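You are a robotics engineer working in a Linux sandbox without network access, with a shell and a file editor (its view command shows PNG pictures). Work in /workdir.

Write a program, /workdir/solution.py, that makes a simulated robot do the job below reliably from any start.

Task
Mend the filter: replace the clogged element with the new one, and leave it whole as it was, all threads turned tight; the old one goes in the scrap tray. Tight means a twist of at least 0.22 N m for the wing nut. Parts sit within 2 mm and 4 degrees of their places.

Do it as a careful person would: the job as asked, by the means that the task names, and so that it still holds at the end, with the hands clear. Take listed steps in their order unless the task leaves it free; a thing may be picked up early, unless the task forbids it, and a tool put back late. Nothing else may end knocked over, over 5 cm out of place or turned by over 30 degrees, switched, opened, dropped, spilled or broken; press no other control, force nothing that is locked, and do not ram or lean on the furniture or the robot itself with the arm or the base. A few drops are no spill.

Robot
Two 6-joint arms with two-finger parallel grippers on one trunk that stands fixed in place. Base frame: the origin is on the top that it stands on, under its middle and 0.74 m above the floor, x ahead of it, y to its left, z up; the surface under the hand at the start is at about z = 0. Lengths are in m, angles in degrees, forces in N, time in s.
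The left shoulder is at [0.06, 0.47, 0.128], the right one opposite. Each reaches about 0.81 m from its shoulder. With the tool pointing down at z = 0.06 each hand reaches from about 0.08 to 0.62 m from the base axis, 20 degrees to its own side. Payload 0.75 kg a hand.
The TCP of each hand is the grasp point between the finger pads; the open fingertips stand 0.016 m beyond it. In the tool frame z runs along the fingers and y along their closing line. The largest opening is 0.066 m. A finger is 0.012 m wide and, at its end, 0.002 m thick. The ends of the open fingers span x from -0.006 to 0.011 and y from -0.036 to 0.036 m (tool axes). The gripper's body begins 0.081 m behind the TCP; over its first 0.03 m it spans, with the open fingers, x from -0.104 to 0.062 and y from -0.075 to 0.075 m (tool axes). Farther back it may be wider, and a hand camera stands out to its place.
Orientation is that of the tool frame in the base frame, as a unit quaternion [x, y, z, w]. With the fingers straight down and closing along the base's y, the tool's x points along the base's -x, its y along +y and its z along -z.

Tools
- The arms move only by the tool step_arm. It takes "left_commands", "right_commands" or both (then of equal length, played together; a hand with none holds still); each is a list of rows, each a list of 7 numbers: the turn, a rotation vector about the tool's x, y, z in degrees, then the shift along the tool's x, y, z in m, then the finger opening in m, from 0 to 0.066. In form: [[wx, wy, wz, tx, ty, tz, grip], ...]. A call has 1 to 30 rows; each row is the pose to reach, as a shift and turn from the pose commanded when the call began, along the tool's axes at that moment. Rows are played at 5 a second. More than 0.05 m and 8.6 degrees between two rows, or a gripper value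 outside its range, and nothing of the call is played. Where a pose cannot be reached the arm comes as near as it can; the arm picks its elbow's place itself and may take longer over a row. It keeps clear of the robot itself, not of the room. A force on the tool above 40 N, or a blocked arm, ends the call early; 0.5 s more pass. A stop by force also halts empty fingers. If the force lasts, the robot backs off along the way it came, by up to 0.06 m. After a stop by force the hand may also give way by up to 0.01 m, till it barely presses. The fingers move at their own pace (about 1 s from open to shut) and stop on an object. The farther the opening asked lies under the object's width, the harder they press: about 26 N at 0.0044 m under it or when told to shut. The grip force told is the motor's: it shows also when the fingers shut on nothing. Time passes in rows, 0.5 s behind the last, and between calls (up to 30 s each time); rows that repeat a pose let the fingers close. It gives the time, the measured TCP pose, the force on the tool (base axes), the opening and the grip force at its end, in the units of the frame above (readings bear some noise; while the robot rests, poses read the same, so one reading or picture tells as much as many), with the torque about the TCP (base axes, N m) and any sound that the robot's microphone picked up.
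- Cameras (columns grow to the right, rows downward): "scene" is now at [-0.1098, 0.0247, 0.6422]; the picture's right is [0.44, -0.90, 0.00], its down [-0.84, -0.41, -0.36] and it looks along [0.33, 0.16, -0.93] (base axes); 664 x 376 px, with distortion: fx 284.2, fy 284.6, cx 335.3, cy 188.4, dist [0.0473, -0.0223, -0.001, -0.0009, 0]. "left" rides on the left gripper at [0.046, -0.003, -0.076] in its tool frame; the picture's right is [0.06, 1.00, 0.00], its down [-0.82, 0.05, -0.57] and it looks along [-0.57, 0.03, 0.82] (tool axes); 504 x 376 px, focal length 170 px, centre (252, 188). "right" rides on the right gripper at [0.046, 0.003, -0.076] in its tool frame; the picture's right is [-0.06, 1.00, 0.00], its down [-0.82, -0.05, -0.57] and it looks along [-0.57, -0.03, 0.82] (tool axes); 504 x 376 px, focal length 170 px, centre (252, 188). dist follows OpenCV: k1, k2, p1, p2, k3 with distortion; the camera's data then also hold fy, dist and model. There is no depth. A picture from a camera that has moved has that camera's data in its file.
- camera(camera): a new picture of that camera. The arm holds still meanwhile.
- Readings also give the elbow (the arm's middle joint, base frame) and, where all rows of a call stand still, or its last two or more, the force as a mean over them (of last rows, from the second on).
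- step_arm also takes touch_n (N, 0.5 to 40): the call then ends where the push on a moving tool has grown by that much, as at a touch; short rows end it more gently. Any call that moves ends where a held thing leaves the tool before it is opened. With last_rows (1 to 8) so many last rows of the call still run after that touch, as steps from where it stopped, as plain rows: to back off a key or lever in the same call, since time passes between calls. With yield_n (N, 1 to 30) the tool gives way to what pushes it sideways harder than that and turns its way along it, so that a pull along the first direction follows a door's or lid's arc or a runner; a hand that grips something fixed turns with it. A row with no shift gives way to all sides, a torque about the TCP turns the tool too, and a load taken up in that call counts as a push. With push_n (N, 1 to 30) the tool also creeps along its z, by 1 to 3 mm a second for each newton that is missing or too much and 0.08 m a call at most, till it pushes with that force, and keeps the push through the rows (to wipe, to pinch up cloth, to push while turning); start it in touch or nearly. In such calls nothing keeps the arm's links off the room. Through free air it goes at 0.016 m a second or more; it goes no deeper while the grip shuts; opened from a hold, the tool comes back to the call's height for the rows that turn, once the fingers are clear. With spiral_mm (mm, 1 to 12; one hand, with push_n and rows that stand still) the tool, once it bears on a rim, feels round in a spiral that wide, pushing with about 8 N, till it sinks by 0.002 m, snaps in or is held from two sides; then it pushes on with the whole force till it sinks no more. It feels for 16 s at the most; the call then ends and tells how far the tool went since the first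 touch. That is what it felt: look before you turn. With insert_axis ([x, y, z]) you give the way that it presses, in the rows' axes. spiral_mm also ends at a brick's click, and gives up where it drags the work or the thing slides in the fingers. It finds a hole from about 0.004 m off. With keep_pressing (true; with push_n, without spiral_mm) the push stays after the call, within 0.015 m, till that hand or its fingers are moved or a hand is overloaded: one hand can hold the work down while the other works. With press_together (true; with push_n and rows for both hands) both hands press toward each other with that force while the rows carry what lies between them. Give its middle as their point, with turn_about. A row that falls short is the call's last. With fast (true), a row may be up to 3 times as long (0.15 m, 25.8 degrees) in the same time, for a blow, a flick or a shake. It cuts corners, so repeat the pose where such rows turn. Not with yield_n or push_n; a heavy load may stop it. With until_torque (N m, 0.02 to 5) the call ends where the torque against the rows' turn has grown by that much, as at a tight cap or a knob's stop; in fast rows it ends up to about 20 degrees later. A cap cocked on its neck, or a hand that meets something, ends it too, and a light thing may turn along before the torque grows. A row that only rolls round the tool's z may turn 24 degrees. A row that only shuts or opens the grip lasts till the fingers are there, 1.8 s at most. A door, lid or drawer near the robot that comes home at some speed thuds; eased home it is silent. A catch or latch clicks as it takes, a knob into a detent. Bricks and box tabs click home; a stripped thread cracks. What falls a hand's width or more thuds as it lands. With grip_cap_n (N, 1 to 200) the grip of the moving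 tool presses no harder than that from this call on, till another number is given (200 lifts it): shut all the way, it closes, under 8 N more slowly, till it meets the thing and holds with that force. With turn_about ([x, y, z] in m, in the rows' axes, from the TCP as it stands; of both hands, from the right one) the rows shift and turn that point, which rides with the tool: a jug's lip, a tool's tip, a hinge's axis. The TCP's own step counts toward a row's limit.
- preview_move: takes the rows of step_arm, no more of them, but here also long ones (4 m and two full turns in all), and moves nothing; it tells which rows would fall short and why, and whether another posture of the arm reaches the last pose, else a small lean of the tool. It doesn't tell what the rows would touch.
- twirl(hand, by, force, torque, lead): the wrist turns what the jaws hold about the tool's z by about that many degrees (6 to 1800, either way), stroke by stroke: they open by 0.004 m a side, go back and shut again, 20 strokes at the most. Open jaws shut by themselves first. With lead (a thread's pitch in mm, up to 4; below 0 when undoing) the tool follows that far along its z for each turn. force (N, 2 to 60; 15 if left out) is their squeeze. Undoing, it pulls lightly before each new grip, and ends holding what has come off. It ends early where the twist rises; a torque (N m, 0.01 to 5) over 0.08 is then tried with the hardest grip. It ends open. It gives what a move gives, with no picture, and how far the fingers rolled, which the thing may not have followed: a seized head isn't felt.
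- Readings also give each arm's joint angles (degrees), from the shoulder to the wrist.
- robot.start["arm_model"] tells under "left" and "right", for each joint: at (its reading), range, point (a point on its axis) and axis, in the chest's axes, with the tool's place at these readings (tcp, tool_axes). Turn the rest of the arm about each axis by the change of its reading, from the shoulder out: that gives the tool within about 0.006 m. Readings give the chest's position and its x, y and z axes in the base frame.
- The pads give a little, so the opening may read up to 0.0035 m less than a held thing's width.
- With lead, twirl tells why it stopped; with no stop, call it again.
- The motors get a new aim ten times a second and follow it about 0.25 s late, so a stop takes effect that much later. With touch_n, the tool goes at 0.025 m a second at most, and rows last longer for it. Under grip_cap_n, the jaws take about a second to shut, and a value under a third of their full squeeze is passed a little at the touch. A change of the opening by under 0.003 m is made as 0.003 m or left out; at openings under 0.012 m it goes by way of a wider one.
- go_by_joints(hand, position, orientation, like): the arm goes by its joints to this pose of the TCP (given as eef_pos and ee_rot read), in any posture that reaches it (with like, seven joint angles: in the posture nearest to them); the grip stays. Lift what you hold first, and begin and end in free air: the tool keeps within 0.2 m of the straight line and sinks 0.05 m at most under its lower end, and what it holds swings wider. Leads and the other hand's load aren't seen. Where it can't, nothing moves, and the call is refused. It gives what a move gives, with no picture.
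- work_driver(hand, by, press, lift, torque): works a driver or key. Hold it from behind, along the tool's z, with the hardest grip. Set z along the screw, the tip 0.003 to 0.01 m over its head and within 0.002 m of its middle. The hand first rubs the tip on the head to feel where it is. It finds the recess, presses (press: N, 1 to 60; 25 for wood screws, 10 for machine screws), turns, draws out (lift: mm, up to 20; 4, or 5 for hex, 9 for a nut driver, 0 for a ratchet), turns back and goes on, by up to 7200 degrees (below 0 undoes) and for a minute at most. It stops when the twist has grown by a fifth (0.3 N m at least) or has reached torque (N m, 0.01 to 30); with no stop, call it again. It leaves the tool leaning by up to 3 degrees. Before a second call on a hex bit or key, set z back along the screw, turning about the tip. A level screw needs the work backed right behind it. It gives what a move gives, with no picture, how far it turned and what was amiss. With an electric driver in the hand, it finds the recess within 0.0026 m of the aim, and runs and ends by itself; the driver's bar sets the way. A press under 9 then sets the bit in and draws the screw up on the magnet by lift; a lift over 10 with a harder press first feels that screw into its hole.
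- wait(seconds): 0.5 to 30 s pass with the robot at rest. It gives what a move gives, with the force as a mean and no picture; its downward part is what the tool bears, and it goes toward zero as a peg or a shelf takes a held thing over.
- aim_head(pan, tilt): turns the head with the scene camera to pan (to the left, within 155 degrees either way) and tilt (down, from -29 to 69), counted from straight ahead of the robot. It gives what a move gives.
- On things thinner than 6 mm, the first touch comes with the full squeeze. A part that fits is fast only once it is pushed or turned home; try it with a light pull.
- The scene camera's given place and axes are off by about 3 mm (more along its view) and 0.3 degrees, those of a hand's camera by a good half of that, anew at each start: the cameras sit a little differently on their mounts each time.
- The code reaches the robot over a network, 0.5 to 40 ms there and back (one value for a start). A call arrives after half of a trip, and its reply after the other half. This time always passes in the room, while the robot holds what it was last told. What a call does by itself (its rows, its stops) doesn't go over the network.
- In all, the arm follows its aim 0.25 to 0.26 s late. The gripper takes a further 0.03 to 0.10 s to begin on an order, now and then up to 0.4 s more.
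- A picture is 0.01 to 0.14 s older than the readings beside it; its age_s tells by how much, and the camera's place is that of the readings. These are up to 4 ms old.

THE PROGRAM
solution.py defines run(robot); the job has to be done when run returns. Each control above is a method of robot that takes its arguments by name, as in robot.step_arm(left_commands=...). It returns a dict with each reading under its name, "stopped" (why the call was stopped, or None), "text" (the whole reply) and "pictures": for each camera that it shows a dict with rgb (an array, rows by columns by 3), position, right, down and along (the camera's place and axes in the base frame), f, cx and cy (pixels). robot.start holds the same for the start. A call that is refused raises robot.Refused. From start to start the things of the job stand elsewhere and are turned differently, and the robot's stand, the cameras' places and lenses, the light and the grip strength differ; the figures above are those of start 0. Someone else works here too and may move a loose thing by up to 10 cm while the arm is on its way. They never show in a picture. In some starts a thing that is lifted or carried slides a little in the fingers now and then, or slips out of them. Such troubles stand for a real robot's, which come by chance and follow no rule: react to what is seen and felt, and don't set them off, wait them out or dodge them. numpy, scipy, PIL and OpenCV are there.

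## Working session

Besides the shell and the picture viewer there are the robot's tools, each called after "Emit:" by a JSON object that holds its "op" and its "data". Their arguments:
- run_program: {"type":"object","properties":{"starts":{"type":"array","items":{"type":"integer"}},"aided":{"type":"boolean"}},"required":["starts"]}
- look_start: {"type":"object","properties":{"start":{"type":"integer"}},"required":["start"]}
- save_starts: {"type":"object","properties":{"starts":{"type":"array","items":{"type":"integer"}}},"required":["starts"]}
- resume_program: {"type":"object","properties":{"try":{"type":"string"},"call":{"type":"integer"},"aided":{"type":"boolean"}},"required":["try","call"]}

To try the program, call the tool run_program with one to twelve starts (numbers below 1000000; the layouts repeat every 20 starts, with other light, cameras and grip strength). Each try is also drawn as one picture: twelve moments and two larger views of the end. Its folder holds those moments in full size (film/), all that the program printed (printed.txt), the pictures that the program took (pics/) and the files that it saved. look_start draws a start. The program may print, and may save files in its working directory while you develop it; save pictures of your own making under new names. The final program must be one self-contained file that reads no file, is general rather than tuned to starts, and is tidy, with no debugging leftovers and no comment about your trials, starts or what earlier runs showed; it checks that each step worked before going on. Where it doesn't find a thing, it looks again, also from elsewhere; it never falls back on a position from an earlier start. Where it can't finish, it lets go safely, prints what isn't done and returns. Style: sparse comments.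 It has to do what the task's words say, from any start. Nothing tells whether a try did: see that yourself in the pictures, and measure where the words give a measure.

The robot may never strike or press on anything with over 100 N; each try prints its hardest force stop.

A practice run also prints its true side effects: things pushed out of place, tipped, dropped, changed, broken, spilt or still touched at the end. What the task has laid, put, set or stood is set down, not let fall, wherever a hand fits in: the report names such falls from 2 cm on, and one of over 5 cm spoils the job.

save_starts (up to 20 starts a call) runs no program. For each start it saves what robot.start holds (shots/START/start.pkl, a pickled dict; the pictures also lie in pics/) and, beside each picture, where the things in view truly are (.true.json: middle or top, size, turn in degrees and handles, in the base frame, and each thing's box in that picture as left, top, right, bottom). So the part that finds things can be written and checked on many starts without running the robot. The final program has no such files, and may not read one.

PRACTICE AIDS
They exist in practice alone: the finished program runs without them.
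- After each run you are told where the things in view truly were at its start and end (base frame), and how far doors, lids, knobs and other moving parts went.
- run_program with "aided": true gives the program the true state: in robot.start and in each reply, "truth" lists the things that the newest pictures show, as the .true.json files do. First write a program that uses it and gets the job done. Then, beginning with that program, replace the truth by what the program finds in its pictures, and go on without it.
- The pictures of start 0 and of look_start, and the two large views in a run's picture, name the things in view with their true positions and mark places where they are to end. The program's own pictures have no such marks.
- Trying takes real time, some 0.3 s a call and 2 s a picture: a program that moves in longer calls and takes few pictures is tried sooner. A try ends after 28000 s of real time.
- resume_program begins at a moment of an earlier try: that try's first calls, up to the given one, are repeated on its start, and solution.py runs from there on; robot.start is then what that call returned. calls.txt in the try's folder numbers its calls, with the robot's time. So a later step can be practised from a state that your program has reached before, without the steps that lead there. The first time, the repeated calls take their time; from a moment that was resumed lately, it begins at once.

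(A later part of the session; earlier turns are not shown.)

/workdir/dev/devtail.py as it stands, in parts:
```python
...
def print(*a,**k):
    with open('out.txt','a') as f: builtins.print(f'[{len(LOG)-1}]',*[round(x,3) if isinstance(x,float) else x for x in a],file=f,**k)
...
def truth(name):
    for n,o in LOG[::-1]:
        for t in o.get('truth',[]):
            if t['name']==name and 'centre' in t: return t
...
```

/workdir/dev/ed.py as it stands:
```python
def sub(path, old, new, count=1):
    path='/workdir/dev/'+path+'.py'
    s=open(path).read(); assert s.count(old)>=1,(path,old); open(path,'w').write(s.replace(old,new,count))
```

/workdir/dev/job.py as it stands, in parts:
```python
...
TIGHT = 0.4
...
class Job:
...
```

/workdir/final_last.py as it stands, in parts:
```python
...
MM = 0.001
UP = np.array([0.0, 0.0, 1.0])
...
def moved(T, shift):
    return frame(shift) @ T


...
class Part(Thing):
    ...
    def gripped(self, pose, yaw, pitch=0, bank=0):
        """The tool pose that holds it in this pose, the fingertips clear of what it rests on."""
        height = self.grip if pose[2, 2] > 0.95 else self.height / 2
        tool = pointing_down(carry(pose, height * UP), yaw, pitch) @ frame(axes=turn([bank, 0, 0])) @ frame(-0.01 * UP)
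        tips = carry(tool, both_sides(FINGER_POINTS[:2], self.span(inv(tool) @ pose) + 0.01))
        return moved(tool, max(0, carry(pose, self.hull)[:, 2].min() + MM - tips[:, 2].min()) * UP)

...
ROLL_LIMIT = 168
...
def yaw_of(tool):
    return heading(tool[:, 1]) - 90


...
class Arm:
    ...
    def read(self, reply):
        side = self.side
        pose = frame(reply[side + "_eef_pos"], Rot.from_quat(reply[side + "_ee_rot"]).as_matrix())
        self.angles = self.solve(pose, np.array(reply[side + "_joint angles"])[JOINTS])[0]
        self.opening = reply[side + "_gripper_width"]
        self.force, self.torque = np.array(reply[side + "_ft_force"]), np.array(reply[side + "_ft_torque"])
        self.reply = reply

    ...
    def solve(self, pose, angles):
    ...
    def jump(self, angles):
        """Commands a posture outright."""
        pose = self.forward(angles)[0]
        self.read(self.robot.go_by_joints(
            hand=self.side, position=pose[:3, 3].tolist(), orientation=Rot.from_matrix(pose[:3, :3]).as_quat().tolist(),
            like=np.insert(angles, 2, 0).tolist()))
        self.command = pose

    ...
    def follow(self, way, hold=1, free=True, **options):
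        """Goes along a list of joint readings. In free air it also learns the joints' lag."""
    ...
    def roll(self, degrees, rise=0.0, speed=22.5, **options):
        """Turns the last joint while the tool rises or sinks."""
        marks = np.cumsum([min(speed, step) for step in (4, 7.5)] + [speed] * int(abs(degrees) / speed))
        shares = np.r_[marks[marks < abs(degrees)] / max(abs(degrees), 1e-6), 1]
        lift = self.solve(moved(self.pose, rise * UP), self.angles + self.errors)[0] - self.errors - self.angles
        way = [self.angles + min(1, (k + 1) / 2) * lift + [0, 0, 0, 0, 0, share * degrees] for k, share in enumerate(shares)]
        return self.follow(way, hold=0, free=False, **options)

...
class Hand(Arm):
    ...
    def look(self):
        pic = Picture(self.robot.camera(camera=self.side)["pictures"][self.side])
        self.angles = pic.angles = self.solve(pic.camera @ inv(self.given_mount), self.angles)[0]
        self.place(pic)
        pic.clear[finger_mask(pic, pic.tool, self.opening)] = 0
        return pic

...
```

```bash
cd /workdir && sed -n 278,500p dev/job.py
```

```text
        boxes, options = self.obstacles(ignored), []
        for tool, width, cost in zip(tools, widths or itertools.repeat(OPEN), costs or itertools.repeat(0)):
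            clearance = self.clearance(tool, boxes, width)
            leans = norm(tool[:2, 2]) > 0.14
            awkward = 1.5 * wrapped(heading(tool[:, 2]) - heading(tool[:3, 3] - hand.shoulder)) if leans else wrapped(yaw_of(tool) - hand.yaw)
            if clearance > least:
                options.append((cost + abs(awkward) / 90 - min(clearance, 0.025) / 0.01, tool))
        for _, tool in sorted(options, key=lambda option: option[0]):
            if hand.posture(tool) is not None and hand.ceiling(tool, 0.135) is not None:
                return tool
        return None

    def tool_at(self, hand, part, spot, pitch):
        """The best tool pose that holds a part standing on this spot."""
        tools = [part.gripped(frame(spot), yaw, pitch) for yaw in YAWS]
        return self.best_tool(hand, tools, [part], [part.width] * len(tools))

    def grasp(self, hand, part, pitch, ignored=(), near=None):
        """The grip on a loose part that comes nearest to holding it upright with this pitch."""
        if abs(part.pose[2, 2]) < 0.95:
            yaws = heading(part.pose[:, 2]) + np.array([0, 180])
        else:
            yaws = heading(part.pose[:, 0]) + np.arange(0, 360, 90) if part is self.nut else YAWS
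        tools = [part.gripped(part.pose, yaw, lean) for yaw in yaws for lean in (PITCHES if part.stands else range(-40, 51, 10))]
        holds = [inv(tool) @ part.pose for tool in tools]
        widths = [part.span(held) for held in holds]
        costs = [abs(part.lean(held) - pitch) / 4 + 9 * (width > part.width + 0.01) for held, width in zip(holds, widths)]
        if near is not None:
            costs = [cost + norm(gap(tool, near)[3:]) / 15 for cost, tool in zip(costs, tools)]
        return self.best_tool(hand, tools, [part, *ignored], widths, costs)

    def pinch(self, hand, part, near=None):
        """A grip of any kind, with the fingers barely open, on a part that lies too close to something."""
        banks = (0, -20, 20, -35, 35) if part.height > 0.03 else (0, -20, 20)
        tools = [part.gripped(part.pose, *attitude) for attitude in itertools.product(YAWS, (0, -20, 20, 35, 50), banks)]
        tools = [tool for tool in tools if part.span(inv(tool) @ part.pose) < 0.06]
        widths = [part.span(inv(tool) @ part.pose) - SNUG for tool in tools]
        costs = [0 if near is None else norm(gap(tool, near)[3:]) / 30 for tool in tools]
        return self.best_tool(hand, tools, [part], widths, costs, least=-0.005)

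    def way_out(self, hand, part):
        """The shift that best draws a pinched part clear."""
        boxes, hull, tool = self.obstacles([part]), carry(part.pose, part.hull), hand.pose

        def merit(shift):
            return sum((min(self.room_for(hull + share * shift, boxes), 0.05)
                        + 3 * min(self.clearance(moved(tool, share * shift), boxes, hand.opening - SNUG), 0)) / share for share in (0.2, 0.4, 0.7, 1))

        shifts = [turn([0, 0, yaw]) @ [0.07, 0, 0] for yaw in YAWS]
        return max((shift for shift in shifts if hand.ceiling(moved(tool, shift)) is not None and hand.posture(moved(tool, shift)) is not None),
                   key=merit, default=np.zeros(3))

    def grip_for_tray(self):
        """The first hand and pitch that reach into the tray."""
        for hand, pitch in itertools.product(self.hands, PITCHES):
            if self.tool_at(hand, self.old, self.tray.spot, pitch) is not None:
                return hand, pitch
        raise Trouble("neither hand reaches the scrap tray")

    def standing(self, hand, spot, yaw, tilt=0):
        """The tool pose that rests the load on a spot, upright or tilted by so much toward the yaw."""
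        part, tool = hand.load, pointing_down([0, 0, 0], yaw)
        tool = frame(axes=swing((tool @ part.held)[:3, 2], turn([0, 0, yaw]) @ turn([0, tilt, 0]) @ UP)) @ tool
        tool = part.resting((tool @ part.held)[:3, :3], spot) @ inv(part.held)
        return moved(tool, max(0, spot[2] - carry(tool, TIPS)[:, 2].min()) * UP)

    def putting(self, hand, spot, tilt=0):
        """The best tool pose for resting the load on a spot. Laid flat, its foot must not point at the shoulder."""
        tools = [self.standing(hand, spot, yaw, tilt) for yaw in YAWS]
        outward = unit(spot - hand.shoulder * [1, 1, 0])
        tools = [tool for tool in tools if abs(tilt) < 45 or (tool @ hand.load.held)[:3, 2] @ outward < 0.1]
        return self.best_tool(hand, tools, widths=[hand.span] * len(tools))

    def free_spots(self, part):
        """Places on the bench where a part can stand, the best first."""
        spots = np.array(places_around(self.filter.spot, 0.4, 0.01))
        distance = np.linalg.norm(spots - self.filter.spot, axis=1)
        margins = [self.room_at(spots) - 0.085, distance - 0.135]
        for thing in [self.tray] + self.loose:
            wanted = thing.radius + part.radius + (0.02 if thing is self.tray else 0.06)
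            margins.append(np.linalg.norm((spots - thing.spot)[:, :2], axis=1) - wanted)
        margin = np.min(margins, axis=0)
        cost = distance - 8 * np.minimum(margin, 0) - np.minimum(margin, 0.02)
        return [spots[i] for i in np.argsort(cost) if margin[i] > -0.035]

    def parking(self, hand, taker, pitch):
        """A spot, yaw and tilt for the load, where the taker can get it with this pitch.

        From a small tilt it rocks upright; where that can't be had, it is laid flat for another grip.
        """
        part = hand.load
        lean, limit = part.lean(part.held), 0.5 if hand is taker is self.right else 0.55
        spots = [spot for spot in self.free_spots(part) if 0.24 < norm((spot - hand.shoulder)[:2]) - 0.003 * min(abs(lean), 40) < limit]
        handy = [spot for spot in spots if 0.24 < norm((spot - taker.shoulder)[:2]) < limit + 0.003 * pitch]
        for tilt in np.sign(lean) * np.array([0, 10, 20] + [30] * (part.height < 0.03) + [90]):
            for spot in handy[:40] + spots[:20] if abs(lean - tilt) < 70 else ():
                tool = self.putting(hand, spot, tilt)
                if tool is not None and (not any(spot is other for other in handy) or self.tool_at(taker, part, spot, pitch) is not None):
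                    return spot, yaw_of(tool), tilt
        raise Trouble(f"there is no room on the bench for the {part.name}")

    # Taking and putting

    def withdraw(self, hand):
        if norm(gap(hand.pose, hand.rest)[:3]) > 0.05:
            hand.travel(hand.rest)

    def use(self, hand):
        self.withdraw(self.left if hand is self.right else self.right)
        if not hand.calibrated:
            self.calibrate(hand)

    def close_on(self, hand, part):
        width = part.span(inv(hand.pose) @ part.pose) if part in self.loose else part.width
        hand.set_grip(0)
        print("  closed", part.name, hand.opening, width, (inv(hand.pose) @ part.pose)[:3, 3] * 1000)  # DEV
        if abs(hand.opening - width) > 4 * MM:
            raise Trouble(f"the fingers missed the {part.name}")
        held = inv(hand.pose) @ part.pose
        if part.two_way and held[2, 2] > 0:
            held = held @ frame(part.height * UP, turn([180, 0, 0]))
        if part.fallen:
            held = frame(axes=swing(held[:3, 2], unit(held[:3, 2] * [1, 0, 1]))) @ held
        part.held = moved(held, [0, -carry(held, part.grip * UP)[1], 0])
        hand.load, hand.span = part, hand.opening

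    def let_go(self, hand, opening=None):
        hand.follow([hand.angles], hold=0, free=False)
        part, hand.load = hand.load, None
        part.pose = hand.pose @ part.held
        hand.set_grip(opening or opening_for(hand.span))

    def rise(self, hand):
        top = hand.ceiling(hand.pose)
        if top is not None and top[2, 3] > hand.pose[2, 3]:
            hand.glide(top)

    def fetch(self, part, hand, pitch=0):
        """Picks up a loose part, with this hand if it can, or else what is in its way."""
        self.survey()
        helpers = sorted(self.hands, key=lambda helper: helper is not hand)
        for helper in helpers:
            if self.grasp(helper, part, pitch) is not None:
                return self.take_from_bench(helper, part, pitch)
        for helper, other in itertools.product(helpers, self.loose):
            if self.grasp(helper, part, pitch, [other]) is not None and self.grasp(helper, other, 0) is not None:
                return self.take_from_bench(helper, other, 0)
        for helper in helpers:
            if self.pinch(helper, part) is not None:
                return self.draw_clear(helper, part)
        self.loose.remove(part)
        raise Trouble(f"neither hand can get at the {part.name}")

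    def close_in(self, hand, part, choose, snug=0):
        """Looks at a part from above and from close by, and brings the fingers round it. Returns False if it has been moved."""
        self.use(hand)
        tool = choose()
        for height in (0.08, 0.028):
            if tool is None:
                return False
            top = carry(part.pose, part.hull)[:, 2].max()
            view = None if part.stands else self.best_tool(hand, [pointing_down([*part.spot[:2], top + height], yaw_of(tool))], [part])
            hand.grip = opening_for(part.span(inv(tool) @ part.pose) - snug) if snug and view is None else OPEN
            hand.travel(at_height(tool, min(top + height, hand.ceiling(tool)[2, 3])) if view is None else view)
            fit = self.spot_thing(hand.look(), part)
            if fit is None and height < 0.05 and snug:
                break
            if fit is None and height < 0.05 and not part.fallen:
                return False
            if fit is None:
                self.loose.remove(part)
                raise Trouble(f"the {part.name} isn't where it was")
            before = part.spot  # DEV
            part.pose, part.level, part.sighted = fit.pose, fit.level, True
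            print("  seen", part.name, round(fit.score, 2), round(fit.share, 2), (part.spot - before) * 1000, untwist(fit.pose) * K)  # DEV
            before, tool = tool, choose(near=tool)
            if tool is None or norm(gap(before, tool)[:2]) > 0.025:
                return False
        hand.grip = opening_for(part.span(inv(tool) @ part.pose) - snug)
        above = at_height(tool, hand.pose[2, 3])
        if norm(gap(hand.pose, above)[3:]) > 25:
            hand.travel(above)
        hand.settle(above, within=2 * MM)
        hand.glide(tool, step=0.01, touch_n=15)
        hand.settle(tool, within=(3 if snug else 1.3) * MM)
        return True

    def take_from_bench(self, hand, part, pitch):
        if self.close_in(hand, part, functools.partial(self.grasp, hand, part, pitch)):
            part.fallen = not part.stands
            self.close_on(hand, part)
            self.loose.remove(part)
            self.rise(hand)

    def draw_clear(self, hand, part):
        """Draws a part along the bench to where there is room for a good grip. It then has to be found anew."""
        if self.close_in(hand, part, functools.partial(self.pinch, hand, part), SNUG):
            hand.set_grip(0)
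            shift, start = self.way_out(hand, part), hand.pose
            print("  draw", part.name, hand.opening, shift * 1000, untwist(start) * K)  # DEV
            self.loose.remove(part)
            hand.glide(moved(start, shift + 2 * MM * UP), step=0.005, free=False, touch_n=18)
            part.pose = moved(part.pose, gap(start, hand.pose)[:3])
            hand.set_grip(opening_for(hand.opening - SNUG))
            self.rise(hand)

    def go_over_rod(self):
        hand = self.right
        self.use(hand)
        hand.grip = OPEN
        hand.travel(pointing_down(self.filter.spot + OVER_ROD * UP, hand.yaw))
        self.check_top()

    def take_from_rod(self, part, pitch):
        hand = self.right
        self.go_over_rod()
        tool = self.best_tool(hand, [moved(part.gripped(part.pose, yaw, pitch), MM * UP) for yaw in YAWS], [self.filter])
        if tool is None:
            raise Trouble(f"there is no room to take the {part.name}")
        hand.settle(at_height(tool, hand.pose[2, 3]), within=2 * MM)
        hand.glide(moved(tool, MM * UP), step=0.012, touch_n=15)
        hand.settle(tool, within_z=(1.2 if part is self.collar else 4) * MM)
        self.close_on(hand, part)
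```

```bash
cd /workdir && cat > dev/e21.py <<'EOF'
START=1101
def main(robot):
    real=robot.start; robot.start=pickle.load(open(f'/workdir/shots/{START}/start.pkl','rb')); job=Job(robot); robot.start=real
    R=job.right
    R.read(real); R.grip=0
    print('start',R.torque,R.force,R.angles,real['text'][:600])
    R.jump(R.angles+R.lag.mean(0))
    a0=R.angles[5]
    for k in range(16):
        R.follow([R.angles+[0,0,0,0,0,d] for d in (1.5,3)],hold=3,free=False)
        o=R.reply; tq=R.torque; lead=R.solve(R.command,R.angles)[0]-R.angles; R.look(); t=truth('wing nut')
        print(round(R.angles[5]-a0,1),'tq',tq,'lead',lead,o['right_ft_force'],o['right_gripper_width'],t['yaw'],truth('cover') and truth('cover').get('yaw'))
        if tq[2]>0.8 or R.angles[5]>170: break
EOF
./mk e21
```

```text
(no output)
```

Emit:
{"op": "resume_program", "data": {"try": "053_start1101", "call": 282, "aided": true}}

```text
start 1101: the program ran to its end; ended at 502 s after 19 calls; force stops 0; side effects: filter nut is still touched; picture: runs/056_start1101/film.png
truly, at the start (base frame, m): new element middle [0.196, -0.11, 0.028], turned 138.0 degrees; filter cover middle [0.36, -0.12, 0.067], turned -90.0 degrees; wing nut middle [0.36, -0.12, 0.116], turned -90.0 degrees; scrap tray top [0.363, 0.004, 0.004], turned 82.0 degrees; scrap tray middle [0.363, 0.004, 0.015], turned 82.0 degrees; filter leaflet middle [0.588, -0.115, 0.133], turned -100.0 degrees; gauging probe middle [0.27, 0.37, 0.066], turned -90.0 degrees
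truly, at the end (base frame, m): new element middle [0.359, -0.12, 0.062], turned 138.0 degrees; filter cover middle [0.36, -0.12, 0.067], turned -89.0 degrees; wing nut middle [0.36, -0.12, 0.116], turned -75.0 degrees; clogged element middle [0.366, 0.005, 0.032], turned -73.0 degrees; scrap tray top [0.363, 0.004, 0.004], turned 82.0 degrees; scrap tray middle [0.363, 0.004, 0.015], turned 82.0 degrees; filter leaflet middle [0.588, -0.115, 0.133], turned -100.0 degrees; gauging probe middle [0.27, 0.37, 0.066], turned -90.0 degrees; probe slide middle [0.409, 0.432, 0.079], slid to 0.0 (shut 0.0, open 0.042); swing arm middle [0.423, 0.447, 0.08], turned to 80.0 degrees (shut 0.0, open 80.0); copper test workpiece middle [0.36, 0.73, 0.008], turned -90.0 degrees; probe leaflet middle [0.619, 0.54, 0.133], turned -90.0 degrees
truly, parts that move: probe slide slides from 0 (shut) to 42 (open) mm: 0 at the start, 0 to 0 on the way, 0 at the end; swing arm turns from 0 (shut) to 80 (open) degrees: 80 at the start, 80 to 80 on the way, 80 at the end
```

```bash
cd /workdir && cp final_052.py solution.py; cat runs/056_start1101/out.txt
```

```text
[0] start [-0.09  0.09  0.49] [5.3 6.  4.4] [ 48.62  21.21  80.07   1.55  78.64 144.34] clock: 487.7
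left_eef_pos: [0.2801, 0.4701, 0.2964]
left_ee_rot: [0.003, 1.0, 0.0, -0.006]
left_ft_force: [0.2, 0.4, -0.1]
left_mean force: [0.14, -0.09, 0.04]
left_ft_torque: [0.02, 0.01, 0.02]
left_gripper_width: 0.066
left_finger_force: 0.1
left_joint angles: [0.0, -24.3, 0.0, 100.8, 0.0, 104.3, -0.3]
left_elbow: [-0.0088, 0.47, 0.426]
right_eef_pos: [0.3593, -0.1223, 0.1277]
right_ee_rot: [0.744, 0.669, -0.001, -0.013]
right_ft_force: [5.3, 6.0, 4.4]
right_mean force: [5.82, 5.6, 4.02]
right_ft_torque: [-0.09, 0.09, 0.49]
right_gripper_width: 0.0168
right_finger_force: 33.6
right_joint ang
[3] 2.2 tq [0.2  0.01 0.45] lead [-0.05 -0.93 -0.51  0.1  -0.14  1.07] [-0.8, -1.1, 0.3] 0.017 -63.0 None
[5] 4.5 tq [0.04 0.07 0.53] lead [-0.1  -0.89 -0.55  0.22 -0.13  0.95] [2.0, 1.7, 0.7] 0.017 -64.0 None
[7] 6.8 tq [ 0.14 -0.01  0.53] lead [-0.16 -0.86 -0.59  0.18 -0.11  1.01] [0.0, -1.2, 0.0] 0.017 -65.0 None
[9] 9.0 tq [ 0.24 -0.04  0.55] lead [-0.26 -0.86 -0.6   0.29 -0.11  0.91] [-0.4, -2.5, -0.4] 0.017 -67.0 None
[11] 11.4 tq [ 0.19 -0.01  0.61] lead [-0.26 -0.91 -0.52  0.12 -0.23  1.01] [-2.1, -3.6, 0.1] 0.017 -68.0 None
[13] 13.2 tq [-0.16 -0.04  0.66] lead [-0.26 -0.87 -0.58  0.03 -0.2   1.45] [1.2, 1.3, 2.6] 0.017 -70.0 None
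[15] 14.9 tq [-0.15  0.01  0.72] lead [-0.32 -0.87 -0.6   0.14 -0.19  1.4 ] [4.0, 4.4, 4.1] 0.017 -71.0 None
[17] 16.9 tq [0.3  0.03 0.8 ] lead [-0.33 -0.79 -0.72  0.17 -0.04  1.32] [-1.7, -5.1, -0.4] 0.018 -73.0 None
[19] 18.6 tq [-0.08  0.09  0.84] lead [-0.34 -0.86 -0.62  0.16 -0.19  1.46] [1.6, -0.1, 3.9] 0.018 -75.0 None
```

```bash
cd /workdir && cat > /tmp/g.py <<'EOF'
import pickle,glob,re,numpy as np
for d in sorted(glob.glob('runs/04[0-9]_*')):
    try: L=pickle.load(open(d+'/log.pkl','rb')); txt=open(d+'/out.txt').read()
    except Exception as e: continue
    idx=[int(m.group(1)) for m in re.finditer(r'^\[(\d+)\]\s+proof',txt,re.M)]
    if not idx: continue
    dr=re.findall(r'proof.*\] ([\d.-]+)$',txt,re.M)[-1]
    print(d[5:], 'grip',L[idx[-1]][1]['right_finger_force'],'drag',dr,'last call',idx[-1],[L[i][1]['right_ft_torque'][2] for i in idx][-14:],L[idx[-1]][1]['right_gripper_width'])
EOF
python3 /tmp/g.py
```

```text
040_start601 grip 33.3 drag 0.12 last call 288 [0.48] 0.0165
040_start602 grip 33.2 drag 0.12 last call 289 [0.42, 0.4, 0.49] 0.017
040_start605 grip 24.9 drag 0.12 last call 292 [0.39, 0.43, 0.48] 0.0169
040_start606 grip 25.3 drag 0.12 last call 303 [0.21, 0.34, 0.42, 0.45, 0.45, 0.56] 0.0175
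040_start608 grip 33.2 drag 0.12 last call 282 [0.43, 0.57] 0.0164
040_start614 grip 33.1 drag 0.13 last call 288 [0.36, 0.44, 0.69] 0.0164
040_start617 grip 27.2 drag 0.13 last call 285 [0.3, 0.39, 0.41, 0.48] 0.0165
040_start619 grip 32.3 drag 0.12 last call 296 [0.31, 0.46] 0.0163
040_start621 grip 27.0 drag 0.135 last call 287 [0.36, 0.46, 0.52] 0.0166
040_start630 grip 32.8 drag 0.14 last call 297 [0.52] 0.0165
040_start636 grip 33.5 drag 0.13 last call 294 [0.31, 0.41, 0.53] 0.017
045_start14 grip 27.9 drag 0.15 last call 289 [0.36, 0.51] 0.0173
045_start700 grip 32.9 drag 0.12 last call 310 [0.19, 0.34, 0.47] 0.0171
045_start703 grip 27.1 drag 0.14 last call 296 [0.35, 0.46, 0.53] 0.0165
045_start704 grip 29.4 drag 0.12 last call 282 [0.4, 0.47] 0.0166
045_start707 grip 32.6 drag 0.13 last call 310 [0.48] 0.0163
045_start709 grip 28.2 drag 0.12 last call 304 [0.33, 0.38, 0.45, 0.53] 0.0166
045_start711 grip 30.8 drag 0.11 last call 301 [0.21, 0.32, 0.47] 0.017
045_start712 grip 32.3 drag 0.14 last call 275 [0.47, 0.55] 0.0166
045_start715 grip 26.8 drag 0.11 last call 292 [0.37, 0.38, 0.45] 0.0166
045_start716 grip 28.6 drag 0.13 last call 292 [0.31, 0.51] 0.017
045_start718 grip 33.3 drag 0.15 last call 290 [0.3, 0.42, 0.42, 0.55] 0.017
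045_start733 grip 28.6 drag 0.14 last call 331 [0.44, 0.45, 0.53] 0.0165
046_start800 grip 32.0 drag 0.12 last call 313 [0.27, 0.43, 0.43, 0.49] 0.0171
046_start801 grip 33.4 drag 0.12 last call 277 [0.39, 0.57] 0.0164
046_start802 grip 33.4 drag 0.12 last call 316 [0.37, 0.46] 0.0169
046_start805 grip 33.1 drag 0.12 last call 283 [0.39, 0.51] 0.0165
046_start806 grip 33.3 drag 0.125 last call 292 [0.31, 0.41, 0.5] 0.0173
046_start808 grip 27.7 drag 0.15 last call 294 [0.32, 0.4, 0.39, 0.47, 0.5] 0.0173
046_start810 grip 28.4 drag 0.14 last call 290 [0.37, 0.44, 0.54] 0.0165
046_start813 grip 27.0 drag 0.145 last call 328 [0.33, 0.44, 0.49] 0.0166
046_start814 grip 28.6 drag 0.13 last call 283 [0.39, 0.43, 0.48] 0.0165
046_start817 grip 33.0 drag 0.14 last call 281 [0.47, 0.47, 0.58] 0.0166
046_start819 grip 33.2 drag 0.11 last call 283 [0.35, 0.4, 0.47] 0.0165
046_start823 grip 33.6 drag 0.14 last call 311 [0.17, 0.29, 0.5] 0.017
```

```bash
cd /workdir && sed -i 's/^START=1101/START=0/; s/range(16)/range(22)/; s/tq\[2\]>0.8/tq[2]>0.9/; s/,real\[.text.\]\[:600\]//' dev/e21.py && ./mk e21; grep -E "proof|stroke" runs/040_start605/out.txt | tail -6 | cut -c1-140;  grep -E "proof|stroke" runs/040_start606/out.txt | tail -8 | cut -c1-140
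```

```text
[275] stroke 180 True 106.389 [2.8, 0.6, 10.9] [-0.26  0.11  0.19] 443.8
[281] stroke 180 True 106.01 [1.3, 0.8, 4.6] [-0.13 -0.08  0.15] 457.6
[289] stroke 180 True 103.928 [1.1, 2.4, 2.7] [-0.14  0.07  0.1 ] 474.2
[290]   proof 145.435 [-0.05  0.1   0.39] 0.12
[291]   proof 147.796 [0.04 0.15 0.43] 0.12
[292]   proof 149.931 [ 0.15 -0.01  0.48] 0.12
[290] stroke 180 True 106.003 [-0.6, -1.4, 0.7] [-0.01 -0.12  0.12] 486.5
[297] stroke 180 True 104.299 [1.9, 1.2, 2.5] [-0.17  0.18 -0.01] 501.1
[298]   proof 147.284 [0.07 0.03 0.21] 0.12
[299]   proof 149.565 [0.15 0.01 0.34] 0.12
[300]   proof 151.541 [0.17 0.   0.42] 0.12
[301]   proof 153.816 [0.04 0.01 0.45] 0.12
[302]   proof 155.946 [ 0.13 -0.05  0.45] 0.12
[303]   proof 157.73 [-0.14  0.05  0.56] 0.12
```

Emit:
{"op": "resume_program", "data": {"try": "040_start605", "call": 290, "aided": true}}

```text
start 605: the program ran to its end; ended at 493 s after 23 calls; force stops 0; side effects: filter nut is still touched; picture: runs/057_start605/film.png
truly, at the start (base frame, m): new element middle [0.234, -0.131, 0.028], turned -164.0 degrees; filter cover middle [0.36, -0.17, 0.067], turned -90.0 degrees; wing nut middle [0.36, -0.17, 0.116], turned -90.0 degrees; scrap tray top [0.35, 0.139, 0.004], turned -55.0 degrees; scrap tray middle [0.35, 0.139, 0.015], turned -55.0 degrees; gauging probe middle [0.27, 0.32, 0.066], turned -90.0 degrees; filter leaflet middle [0.585, -0.243, 0.133], turned -78.0 degrees; probe slide middle [0.409, 0.382, 0.079], slid to 0.0 (shut 0.0, open 0.042); swing arm middle [0.423, 0.397, 0.08], turned to 80.0 degrees (shut 0.0, open 80.0)
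truly, at the end (base frame, m): new element middle [0.36, -0.169, 0.062], turned -165.0 degrees; filter cover middle [0.36, -0.17, 0.067], turned -89.0 degrees; wing nut middle [0.36, -0.17, 0.116], turned -80.0 degrees; clogged element middle [0.35, 0.141, 0.032], turned -58.0 degrees; scrap tray top [0.35, 0.139, 0.004], turned -55.0 degrees; filter leaflet middle [0.585, -0.243, 0.133], turned -78.0 degrees; gauging probe middle [0.27, 0.32, 0.066], turned -90.0 degrees; probe slide middle [0.409, 0.382, 0.079], slid to 0.0 (shut 0.0, open 0.042); swing arm middle [0.423, 0.397, 0.08], turned to 80.0 degrees (shut 0.0, open 80.0); scrap tray middle [0.35, 0.139, 0.015], turned -55.0 degrees; copper test workpiece middle [0.36, 0.68, 0.008], turned -90.0 degrees; probe leaflet middle [0.619, 0.49, 0.133], turned -90.0 degrees
truly, parts that move: probe slide slides from 0 (shut) to 42 (open) mm: 0 at the start, 0 to 0 on the way, 0 at the end; swing arm turns from 0 (shut) to 80 (open) degrees: 80 at the start, 80 to 80 on the way, 80 at the end
```

Emit:
{"op": "resume_program", "data": {"try": "040_start606", "call": 299, "aided": true}}

```text
start 606: the program ran to its end; ended at 520 s after 21 calls; force stops 0; side effects: filter nut is still touched; picture: runs/058_start606/film.png
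truly, at the start (base frame, m): new element middle [0.317, -0.024, 0.028], turned 140.0 degrees; filter cover middle [0.31, -0.12, 0.067], turned -90.0 degrees; wing nut middle [0.31, -0.12, 0.116], turned -90.0 degrees; scrap tray top [0.215, 0.08, 0.004], turned -178.0 degrees; scrap tray middle [0.215, 0.08, 0.015], turned -178.0 degrees; filter leaflet middle [0.527, -0.251, 0.133], turned -87.0 degrees; gauging probe middle [0.22, 0.37, 0.066], turned -90.0 degrees; probe slide middle [0.359, 0.432, 0.079], slid to 0.0 (shut 0.0, open 0.042); swing arm middle [0.373, 0.447, 0.08], turned to 80.0 degrees (shut 0.0, open 80.0)
truly, at the end (base frame, m): new element middle [0.31, -0.12, 0.062], turned 110.0 degrees; filter cover middle [0.31, -0.12, 0.067], turned -90.0 degrees; wing nut middle [0.31, -0.12, 0.116], turned -73.0 degrees; clogged element middle [0.214, 0.081, 0.032], turned -120.0 degrees; scrap tray top [0.215, 0.08, 0.004], turned -178.0 degrees; probe slide middle [0.359, 0.432, 0.079], slid to 0.0 (shut 0.0, open 0.042); swing arm middle [0.373, 0.447, 0.08], turned to 80.0 degrees (shut 0.0, open 80.0); gauging probe middle [0.22, 0.37, 0.066], turned -90.0 degrees; filter leaflet middle [0.527, -0.251, 0.133], turned -87.0 degrees; scrap tray middle [0.215, 0.08, 0.015], turned -178.0 degrees; probe leaflet middle [0.569, 0.54, 0.133], turned -90.0 degrees; copper test workpiece middle [0.31, 0.73, 0.008], turned -90.0 degrees
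truly, parts that move: probe slide slides from 0 (shut) to 42 (open) mm: 0 at the start, 0 to 0 on the way, 0 at the end; swing arm turns from 0 (shut) to 80 (open) degrees: 80 at the start, 80 to 80 on the way, 80 at the end
```

```bash
cd /workdir && cp final_052.py solution.py; cat runs/057_start605/out.txt runs/058_start606/out.txt
```

```text
[0] start [-0.02  0.06  0.38] [3.8 3.1 4.6] [ 43.73  14.14  90.92   3.11  74.89 145.46]
[3] 2.4 tq [0.15 0.01 0.44] lead [-0.01 -0.82 -0.66  0.    0.07  0.94] [0.5, -0.8, 0.5] 0.017 -62.0 None
[5] 4.6 tq [ 0.23 -0.1   0.44] lead [-0.07 -0.78 -0.72  0.12  0.05  1.01] [-2.3, -3.7, 0.4] 0.017 -64.0 None
[7] 7.1 tq [0.23 0.01 0.52] lead [-0.13 -0.81 -0.67  0.23 -0.03  0.88] [-2.3, -4.3, -0.1] 0.017 -66.0 None
[9] 9.0 tq [0.2  0.04 0.55] lead [-0.12 -0.85 -0.61  0.18 -0.12  1.33] [-0.8, -1.8, 0.3] 0.017 -68.0 None
[11] 11.0 tq [ 0.21 -0.06  0.61] lead [-0.12 -0.88 -0.57  0.15 -0.19  1.38] [-1.2, -2.6, -0.1] 0.017 -70.0 None
[13] 13.2 tq [0.2  0.04 0.65] lead [-0.17 -0.89 -0.58  0.22 -0.26  1.09] [-3.2, -4.8, 0.3] 0.017 -72.0 None
[15] 14.9 tq [0.22 0.02 0.72] lead [-0.17 -0.86 -0.62  0.15 -0.2   1.5 ] [-3.2, -3.6, 0.3] 0.017 -73.0 None
[17] 16.9 tq [0.16 0.1  0.78] lead [-0.18 -0.82 -0.68  0.11 -0.14  1.4 ] [-1.2, -2.4, 0.1] 0.017 -75.0 None
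[19] 18.7 tq [0.24 0.08 0.82] lead [-0.21 -0.81 -0.69  0.17 -0.12  1.45] [-2.3, -3.9, 0.7] 0.017 -77.0 None
[21] 20.5 tq [0.19 0.09 0.89] lead [-0.25 -0.87 -0.59  0.23 -0.23  1.5 ] [-2.1, -3.8, 0.7] 0.017 -78.0 None
[23] 22.1 tq [0.22 0.04 0.92] lead [-0.22 -0.91 -0.54  0.15 -0.32  1.67] [-2.3, -3.8, 0.6] 0.017 -80.0 None
[0] start [0.11 0.04 0.32] [-1.9 -5.5 -3.6] [ 55.17  15.93  88.73  -1.55  74.81 149.48]
[3] 2.5 tq [-0.05  0.13  0.41] lead [-0.06 -0.86 -0.58  0.13 -0.08  0.97] [1.9, 2.0, 1.7] 0.017 -60.0 None
[5] 5.0 tq [-0.05  0.09  0.44] lead [-0.17 -0.82 -0.7   0.2  -0.12  0.67] [0.7, -0.1, 0.8] 0.018 -60.0 None
[7] 7.6 tq [0.06 0.14 0.5 ] lead [-0.18 -0.79 -0.73  0.12 -0.1   0.79] [1.1, -0.1, 0.1] 0.018 -61.0 None
[9] 9.8 tq [0.27 0.05 0.58] lead [-0.24 -0.83 -0.69  0.16 -0.16  1.08] [-2.6, -5.7, 0.0] 0.018 -63.0 None
[11] 12.0 tq [ 0.16 -0.06  0.64] lead [-0.24 -0.84 -0.65  0.06 -0.2   1.12] [-4.3, -6.4, -3.1] 0.018 -65.0 None
[13] 13.8 tq [0.13 0.04 0.64] lead [-0.24 -0.86 -0.62  0.03 -0.19  1.56] [-0.6, -1.3, -0.7] 0.018 -66.0 None
[15] 15.8 tq [0.17 0.03 0.75] lead [-0.3  -0.82 -0.67  0.16 -0.09  1.27] [-0.1, -2.5, -0.5] 0.018 -68.0 None
[17] 17.4 tq [0.14 0.04 0.76] lead [-0.27 -0.84 -0.65  0.11 -0.13  1.71] [-1.5, -3.5, 0.1] 0.018 -70.0 None
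[19] 19.2 tq [0.04 0.   0.81] lead [-0.26 -0.87 -0.61  0.08 -0.18  1.53] [-0.4, -1.6, -0.8] 0.018 -71.0 None
[21] 21.1 tq [0.09 0.19 0.88] lead [-0.27 -0.82 -0.68  0.11 -0.07  1.56] [-0.6, -2.3, 0.5] 0.018 -73.0 None
```

```bash
cd /workdir && grep -n "def gripped" -A14 dev/models.py; grep -n "class Part" -A22 dev/models.py; grep -n "def nut_edges" -A22 dev/models.py; grep -n "NUT_HULL\s*=" -A3 dev/models.py; grep -n "def cover_edges" -A16 dev/models.py; head -12 runs/055_start1101/out.txt | cut -c1-150; grep -n tips runs/05[45]*/out.txt
```

```text
225:    def gripped(self, pose, yaw, pitch=0, bank=0):
226-        """The tool pose that holds it in this pose, the fingertips clear of what it rests on."""
227-        height = self.grip if pose[2, 2] > 0.95 else self.height / 2
228-        tool = pointing_down(carry(pose, height * UP), yaw, pitch) @ frame(axes=turn([bank, 0, 0])) @ frame(-0.01 * UP)
229-        tips = carry(tool, both_sides(FINGER_POINTS[:2], self.span(inv(tool) @ pose) + 0.01))
230-        return moved(tool, max(0, carry(pose, self.hull)[:, 2].min() + MM - tips[:, 2].min()) * UP)
231-
232-    def span(self, held):
233-        return np.ptp(self.hull @ held[1, :3])
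234-
235-    def lean(self, held):
236-        """The pitch of the fingers at which it stands upright when it is held so."""
237-        return wrapped(-heading([-held[2, 2], held[0, 2]]), 180 if self.two_way else 360)
238-
239-
198:class Part(Thing):
199-    """A part of the filter.
200-
201-    seat is its foot's height on the rod, grip the height above its foot at which the pads hold it,
202-    and falls lists the tilts in which it can come to lie.
203-    """
204-
205-    def __init__(self, name, radius, height, model, colour, coloured, seat, grip, width, falls=([90, 0, 0],), yaws=(0,)):
206-        super().__init__(name, radius, height, model, colour, coloured, yaws)
207-        self.seat, self.grip, self.width, self.falls = seat, grip, width, falls
208-        self.two_way = len(falls) == 1
209-        self.hull = np.vstack([ring(width / 2, z, 36)[:, :3] for z in (0, height)])
210-        self.held = None
211-
212-    @property
213-    def stands(self):
214-        return self.pose[2, 2] > 0.95
215-
216-    def resting(self, axes, spot):
217-        return frame(spot - np.r_[axes[:2, 2] * self.height / 2, (self.hull @ axes[2]).min()], axes)
218-
219-    def attitudes(self):
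220-        tilts = [turn(fall) for fall in self.falls] if self.fallen else []
90:def nut_edges(eye):
91-    radius, height, rounding = 8.72 * MM, 10.75 * MM, 1.1 * MM
92-    hub = np.vstack([can_outline(eye, radius, 0, height, BRASS, 28), hole_edge(eye, 4.44 * MM, 9.8 * MM, DARK)])
93-    wings = []
94-    for left, right in ((9.3, 18.56), (-18.56, -9.3)):
95-        low, high = np.array([[left, -1.13, 1.5], [right, 1.13, 18.1]]) * MM
96-        points = np.where(hub[:, 9:] == BRASS, beyond(hub, eye), hub[:, :3])
97-        hub = hub[~behind_box(points, eye, low - 1.6 * rounding, high + 1.6 * rounding)]
98-        wing = rounded(box_outline(eye, low, high, BRASS, 1.7 * MM), eye, rounding)
99-        wings.append(wing[~behind_can(beyond(wing, eye), eye, radius + 0.6 * MM, 0, height)])
100-    return np.vstack([hub, *wings])
101-
102-
103-def collar_edges(eye):
104-    return np.vstack([can_outline(eye, 16.6 * MM, 0, 10.1 * MM, BRASS, 44), hole_edge(eye, 6.54 * MM, 9.6 * MM, ANY)])
105-
106-
107-def element_edges(eye, kind):
108-    foot, pleats, head = cans = np.array([[20.5, 0, 1.5], [20.1, 1.5, 55.3], [20.55, 55.3, 56]]) * MM
109-    curve = np.vstack([can_outline(eye, *foot, ANY, 40), can_outline(eye, *head, ANY, 40), can_sides(eye, *pleats, kind, 40)])
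110-    hidden = [behind_can(curve[:, :3], eye, radius - 0.5 * MM, low, high) for radius, low, high in cans]
111-    caps = [band(eye, pleats[0], 4.3 * MM, 51.7 * MM, kind)] if abs(eye[2] - 28 * MM) < 0.8 * norm(eye[:2]) else []
112-    return np.vstack([curve[~np.any(hidden, axis=0)], hole_edge(eye, 6.7 * MM, 55.8 * MM, DARK), *caps])
70:NUT_HULL = np.vstack([ring(8.5 * MM, z * MM, 36)[:, :3] for z in (0, 10.8)] + [(CUBE * [20, 2, 9.4] + 9.9 * UP) * MM])
71-NUT_FALLS = [turn_of(turn([tilt, 0, 0]) @ turn([0, 0, roll])) for tilt, roll in ((90, 0), (90, 19), (90, -19), (90, 90), (127, 0), (180, 0))]
72-
73-
115:def cover_edges(eye):
116-    radius, top = 27.65 * MM, 77.6 * MM
117-    outline = rounded(can_outline(eye, radius - MM, 0.9 * MM, 75.3 * MM, ANY, 56), eye, MM)
118-    if eye[2] > top:
119-        return np.vstack([outline, ring(5.67 * MM, top, 14, DARK)])
120-    seam = 0.004 * norm(eye - top * UP)
121-    mouth = [ring(24.5 * MM, 0, 28, DARK)] if eye[2] < -0.15 * norm(eye) else []
122-    return np.vstack([outline, band(eye, radius, 73 * MM - seam, 73 * MM + seam, DARK), *mouth])
123-
124-
125-def finger_edges(opening):
126-    front, back, heel, nail, bend, knuckle = np.array(
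127-        [[6.3, 0.2, 16.1], [-1.9, 0.0, 15.75], [-26.2, 6.7, -51.3], [7.4, 2.0, 17.1], [18.8, 24.7, -37.7], [24.25, 0, -43.96]]
128-    ) * MM + [0, opening / 2, 0]
129-    one = np.vstack([
130-        line(0.85 * front + 0.15 * back, 0.15 * front + 0.85 * back, [0, -1, 0], 5, DARK),
131-        line(0.97 * back + 0.03 * heel, 0.1 * back + 0.9 * heel, [0, -1, 0], 24, DARK),
[7] mount 0.923 [ 1.44  0.88  3.27 -0.11 -0.04  0.27]
[14]   sight 0.81 [ 6.59  9.45  0.19 -1.36 -2.82  0.69]
[14]   sight 0.72 [10.72  1.    0.26 -1.49 -0.38  0.27]
[14]   sight 0.83 [ 7.77  0.5  -5.06 -1.41  0.58  0.27]
[14]   sight 0.89 [ 0.41  7.29 -3.79 -1.29 -1.21  0.44]
[14] calib [ 0.14  1.09 -0.91 -1.63  0.27  0.53 -1.89 -0.93 -0.73] 3.849
[14]   sight 0.8 [ 5.45  0.34  2.67 -0.32 -1.78  0.39]
[14]   sight 0.71 [ 4.26  0.2   2.87  0.07 -1.77 -0.19]
[14]   sight 0.83 [ 0.29 -0.04 -0.98  0.13 -0.15  0.  ]
[14]   sight 0.86 [-0.17 -0.09  0.21 -0.29  0.13  0.04]
[14] calib [ 0.14  1.06 -0.86 -1.62  0.24  0.58 -2.09 -0.98 -0.82] 4.183
[14]   sight 0.8 [ 5.6   0.12  2.81 -0.32 -1.85  0.35]
28:[29] tips over the cover 2.797
```

```bash
cd /workdir && for d in runs/046_*; do echo "$(basename $d): $(grep -E 'stroke [0-9]+ (True|False)' $d/out.txt | awk '{printf "%s/%.1f ", substr($4,1,1), $5}') | $(grep -E 'stroke [0-9]+ (True|False)' $d/out.txt | sed -E 's/.*, ([-0-9.]+)\] \[.*/\1/' | tr '\n' ' ') | $(grep proof $d/out.txt | head -1 | awk '{print $3}')"; done; grep -E "closed wing" runs/046_start800/out.txt | tail -8
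```

```text
046_start800: F/110.7 F/109.9 F/109.8 F/108.8 F/108.3 F/107.3 F/107.8 T/106.9 T/104.8 T/104.7  | 9.9 7.1 7.9 6.2 11.8 2.7 5.5 6.6 5.7 0.3  | 147.357
046_start801: F/109.4 F/108.5 F/108.5 F/107.7 F/107.3 T/106.5 T/105.3 T/105.5 T/104.4 T/104.4  | 5.5 10.0 5.4 6.4 7.9 8.3 10.1 3.6 3.2 -0.4  | 141.6
046_start802: F/110.8 F/110.0 F/109.7 F/108.9 F/108.7 F/108.2 T/106.9 T/106.5 T/106.2 T/103.9  | 9.1 4.4 12.0 5.4 13.4 7.2 10.6 12.9 8.0 3.7  | 150.308
046_start805: F/110.7 F/110.3 F/110.0 F/109.4 F/108.8 F/108.1 F/108.1 T/107.5 T/106.5 T/105.8  | 5.5 2.6 8.1 6.6 7.8 5.3 9.7 4.3 3.1 0.9  | 135.278
046_start806: F/109.6 F/108.9 F/107.7 T/106.8 T/106.5 T/106.0 T/106.1 T/104.8 T/104.5 T/103.6  | 11.5 9.8 5.7 5.4 8.6 8.7 7.4 8.8 6.3 1.0  | 155.819
046_start808: F/110.2 F/109.4 F/109.1 F/108.1 F/108.4 F/107.5 T/106.7 T/106.4 T/105.6 T/104.7  | 7.3 4.3 7.1 1.5 5.8 2.7 3.1 6.2 10.0 -0.1  | 147.133
046_start810: F/110.1 F/109.6 F/109.3 F/108.8 T/107.0 T/106.6 T/106.6 T/105.7 T/105.7 T/104.6  | 4.2 9.9 9.6 8.8 9.2 5.8 5.2 8.6 5.4 2.2  | 150.439
046_start813: F/111.3 F/110.5 F/109.8 F/109.1 F/107.6 T/106.7 T/107.1 T/106.4 T/106.4 T/105.8  | 7.2 6.9 7.4 2.4 7.5 6.2 5.8 4.1 6.0 -0.6  | 144.865
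046_start814: F/111.0 F/110.0 F/109.9 F/108.8 F/109.1 F/108.0 T/107.3 T/106.7 T/106.5 T/106.0  | 7.8 7.9 8.6 5.9 1.2 4.9 4.0 2.7 3.6 -4.6  | 145.657
046_start817: F/109.4 F/108.6 F/108.4 F/107.7 T/106.3 T/106.1 T/105.7 T/105.7 T/105.1 T/104.8  | 9.7 3.8 3.8 9.6 9.0 9.9 5.5 6.1 5.6 2.8  | 144.0
046_start819: F/110.2 F/109.3 F/109.5 F/108.7 F/108.3 F/107.5 T/107.1 T/106.0 T/105.8 T/104.9  | 11.3 1.7 8.6 6.1 8.0 2.1 5.0 4.5 8.2 -4.1  | 141.664
046_start823: F/109.9 F/109.3 F/109.0 F/108.1 T/107.1 T/106.3 T/106.0 T/105.2 T/104.8 T/103.8  | 9.8 6.4 5.5 2.8 8.8 -0.6 5.4 8.9 8.0 -0.4  | 138.911
[264]   closed wing nut 0.017 0.017 [ 0.28 -0.75 19.16]
[269]   closed wing nut 0.017 0.017 [ 0.65 -0.22 17.64]
[276]   closed wing nut 0.017 0.017 [ 1.33 -0.91 19.97]
[281]   closed wing nut 0.017 0.017 [ 0.32 -0.08 19.66]
[288]   closed wing nut 0.017 0.017 [-0.42 -0.93 18.83]
[293]   closed wing nut 0.017 0.017 [ 0.7  -0.05 18.02]
[300]   closed wing nut 0.017 0.017 [-0.62 -0.94 17.49]
[307]   closed wing nut 0.017 0.017 [ 1.31 -1.1  20.32]
```

```bash
cd /workdir && cp dev/job.py dev/job_v7.py && ./py - <<'EOF'
from ed import sub
sub('job','TIGHT = 0.4\n','TIGHT = 0.5\n')
sub('job','''            tool = moved(nut.gripped(nut.pose, yaw_of(hand.pose)), 2 * MM * UP)
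''','''            tool = moved(nut.gripped(nut.pose, yaw_of(hand.pose)), (3 if way > 0 else 2) * MM * UP)
''')
sub('job','''    def tighten(self):
''','''    def turn_home(self, drag):
        """Turns the nut on in small steps. Returns whether the twist has stayed high for three of them."""
        hand, twists = self.right, [0, 0]
        while hand.angles[5] < ROLL_LIMIT:
            hand.follow([hand.angles + [0, 0, 0, 0, 0, step] for step in (1.5, 3)], hold=3, free=False)
            twists.append(hand.torque[2] - drag)
            print("  proof", hand.angles[5], hand.torque, drag)  # DEV
            if min(twists[-3:]) > TIGHT:
                return True
        return False

    def tighten(self):
''')
sub('job','''            stopped = hand.roll(angle, rise=-2 * MM, speed=8 if late else 22.5, until_torque=0.2)
''','''            stopped = hand.roll(angle, rise=0 if late else -2 * MM, speed=8 if late else 22.5, until_torque=0.2)
''')
sub('job','''            # The hub slips in the fingers till the wings bear on them; from there on the twist rises.
            while stopped and late and not self.tight and hand.angles[5] < ROLL_LIMIT:
                hand.follow([hand.angles + [0, 0, 0, 0, 0, step] for step in (1.5, 3)], hold=3, free=False)
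                self.tight = hand.torque[2] > np.median(drags) + TIGHT
                print("  proof", hand.angles[5], hand.torque, np.median(drags))  # DEV
''','''            elif stopped and hand.angles[5] < ROLL_LIMIT - 35:
                self.tight = self.turn_home(np.median(drags))
''')
EOF
grep -n "def tighten" -A28 dev/job.py; ./mk e11
```

```text
675:    def tighten(self):
676-        hand, nut = self.right, self.nut
677-        if norm(hand.pose[:3, 3] - nut.middle) > 0.02:
678-            self.go_over_rod()
679-        drags, late, jams = [0.12], False, 0
680-        for stroke in range(18):
681-            angle = self.grip_nut(1, late or jams > 0 or stroke % 2 == 0)
682-            late = late or nut.pose[2, 3] < nut.seat + 2.2 * MM
683-            stopped = hand.roll(angle, rise=0 if late else -2 * MM, speed=8 if late else 22.5, until_torque=0.2)
684-            print("stroke", round(angle), late, self.foot(hand)[2] * 1000, hand.reply["right_ft_force"], hand.torque, hand.reply["clock"])  # DEV
685-            if not late:
686-                jams = jams + 1 if stopped else 0
687-                drags += [] if stopped else [hand.torque[2]]
688-            elif stopped and hand.angles[5] < ROLL_LIMIT - 35:
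689-                self.tight = self.turn_home(np.median(drags))
690-            self.release_nut()
691-            if self.tight:
692-                self.check_top()
693-                return self.rise(hand)
694-            if jams == 3:
695-                break
696-        self.unseated = True
697-        raise Trouble("the wing nut doesn't run down the rod")
698-
699-    # The whole
700-
701-    def get_ready(self):
702-        for hand in self.hands[::-1]:
703-            hand.jump(hand.posture(hand.rest))
```

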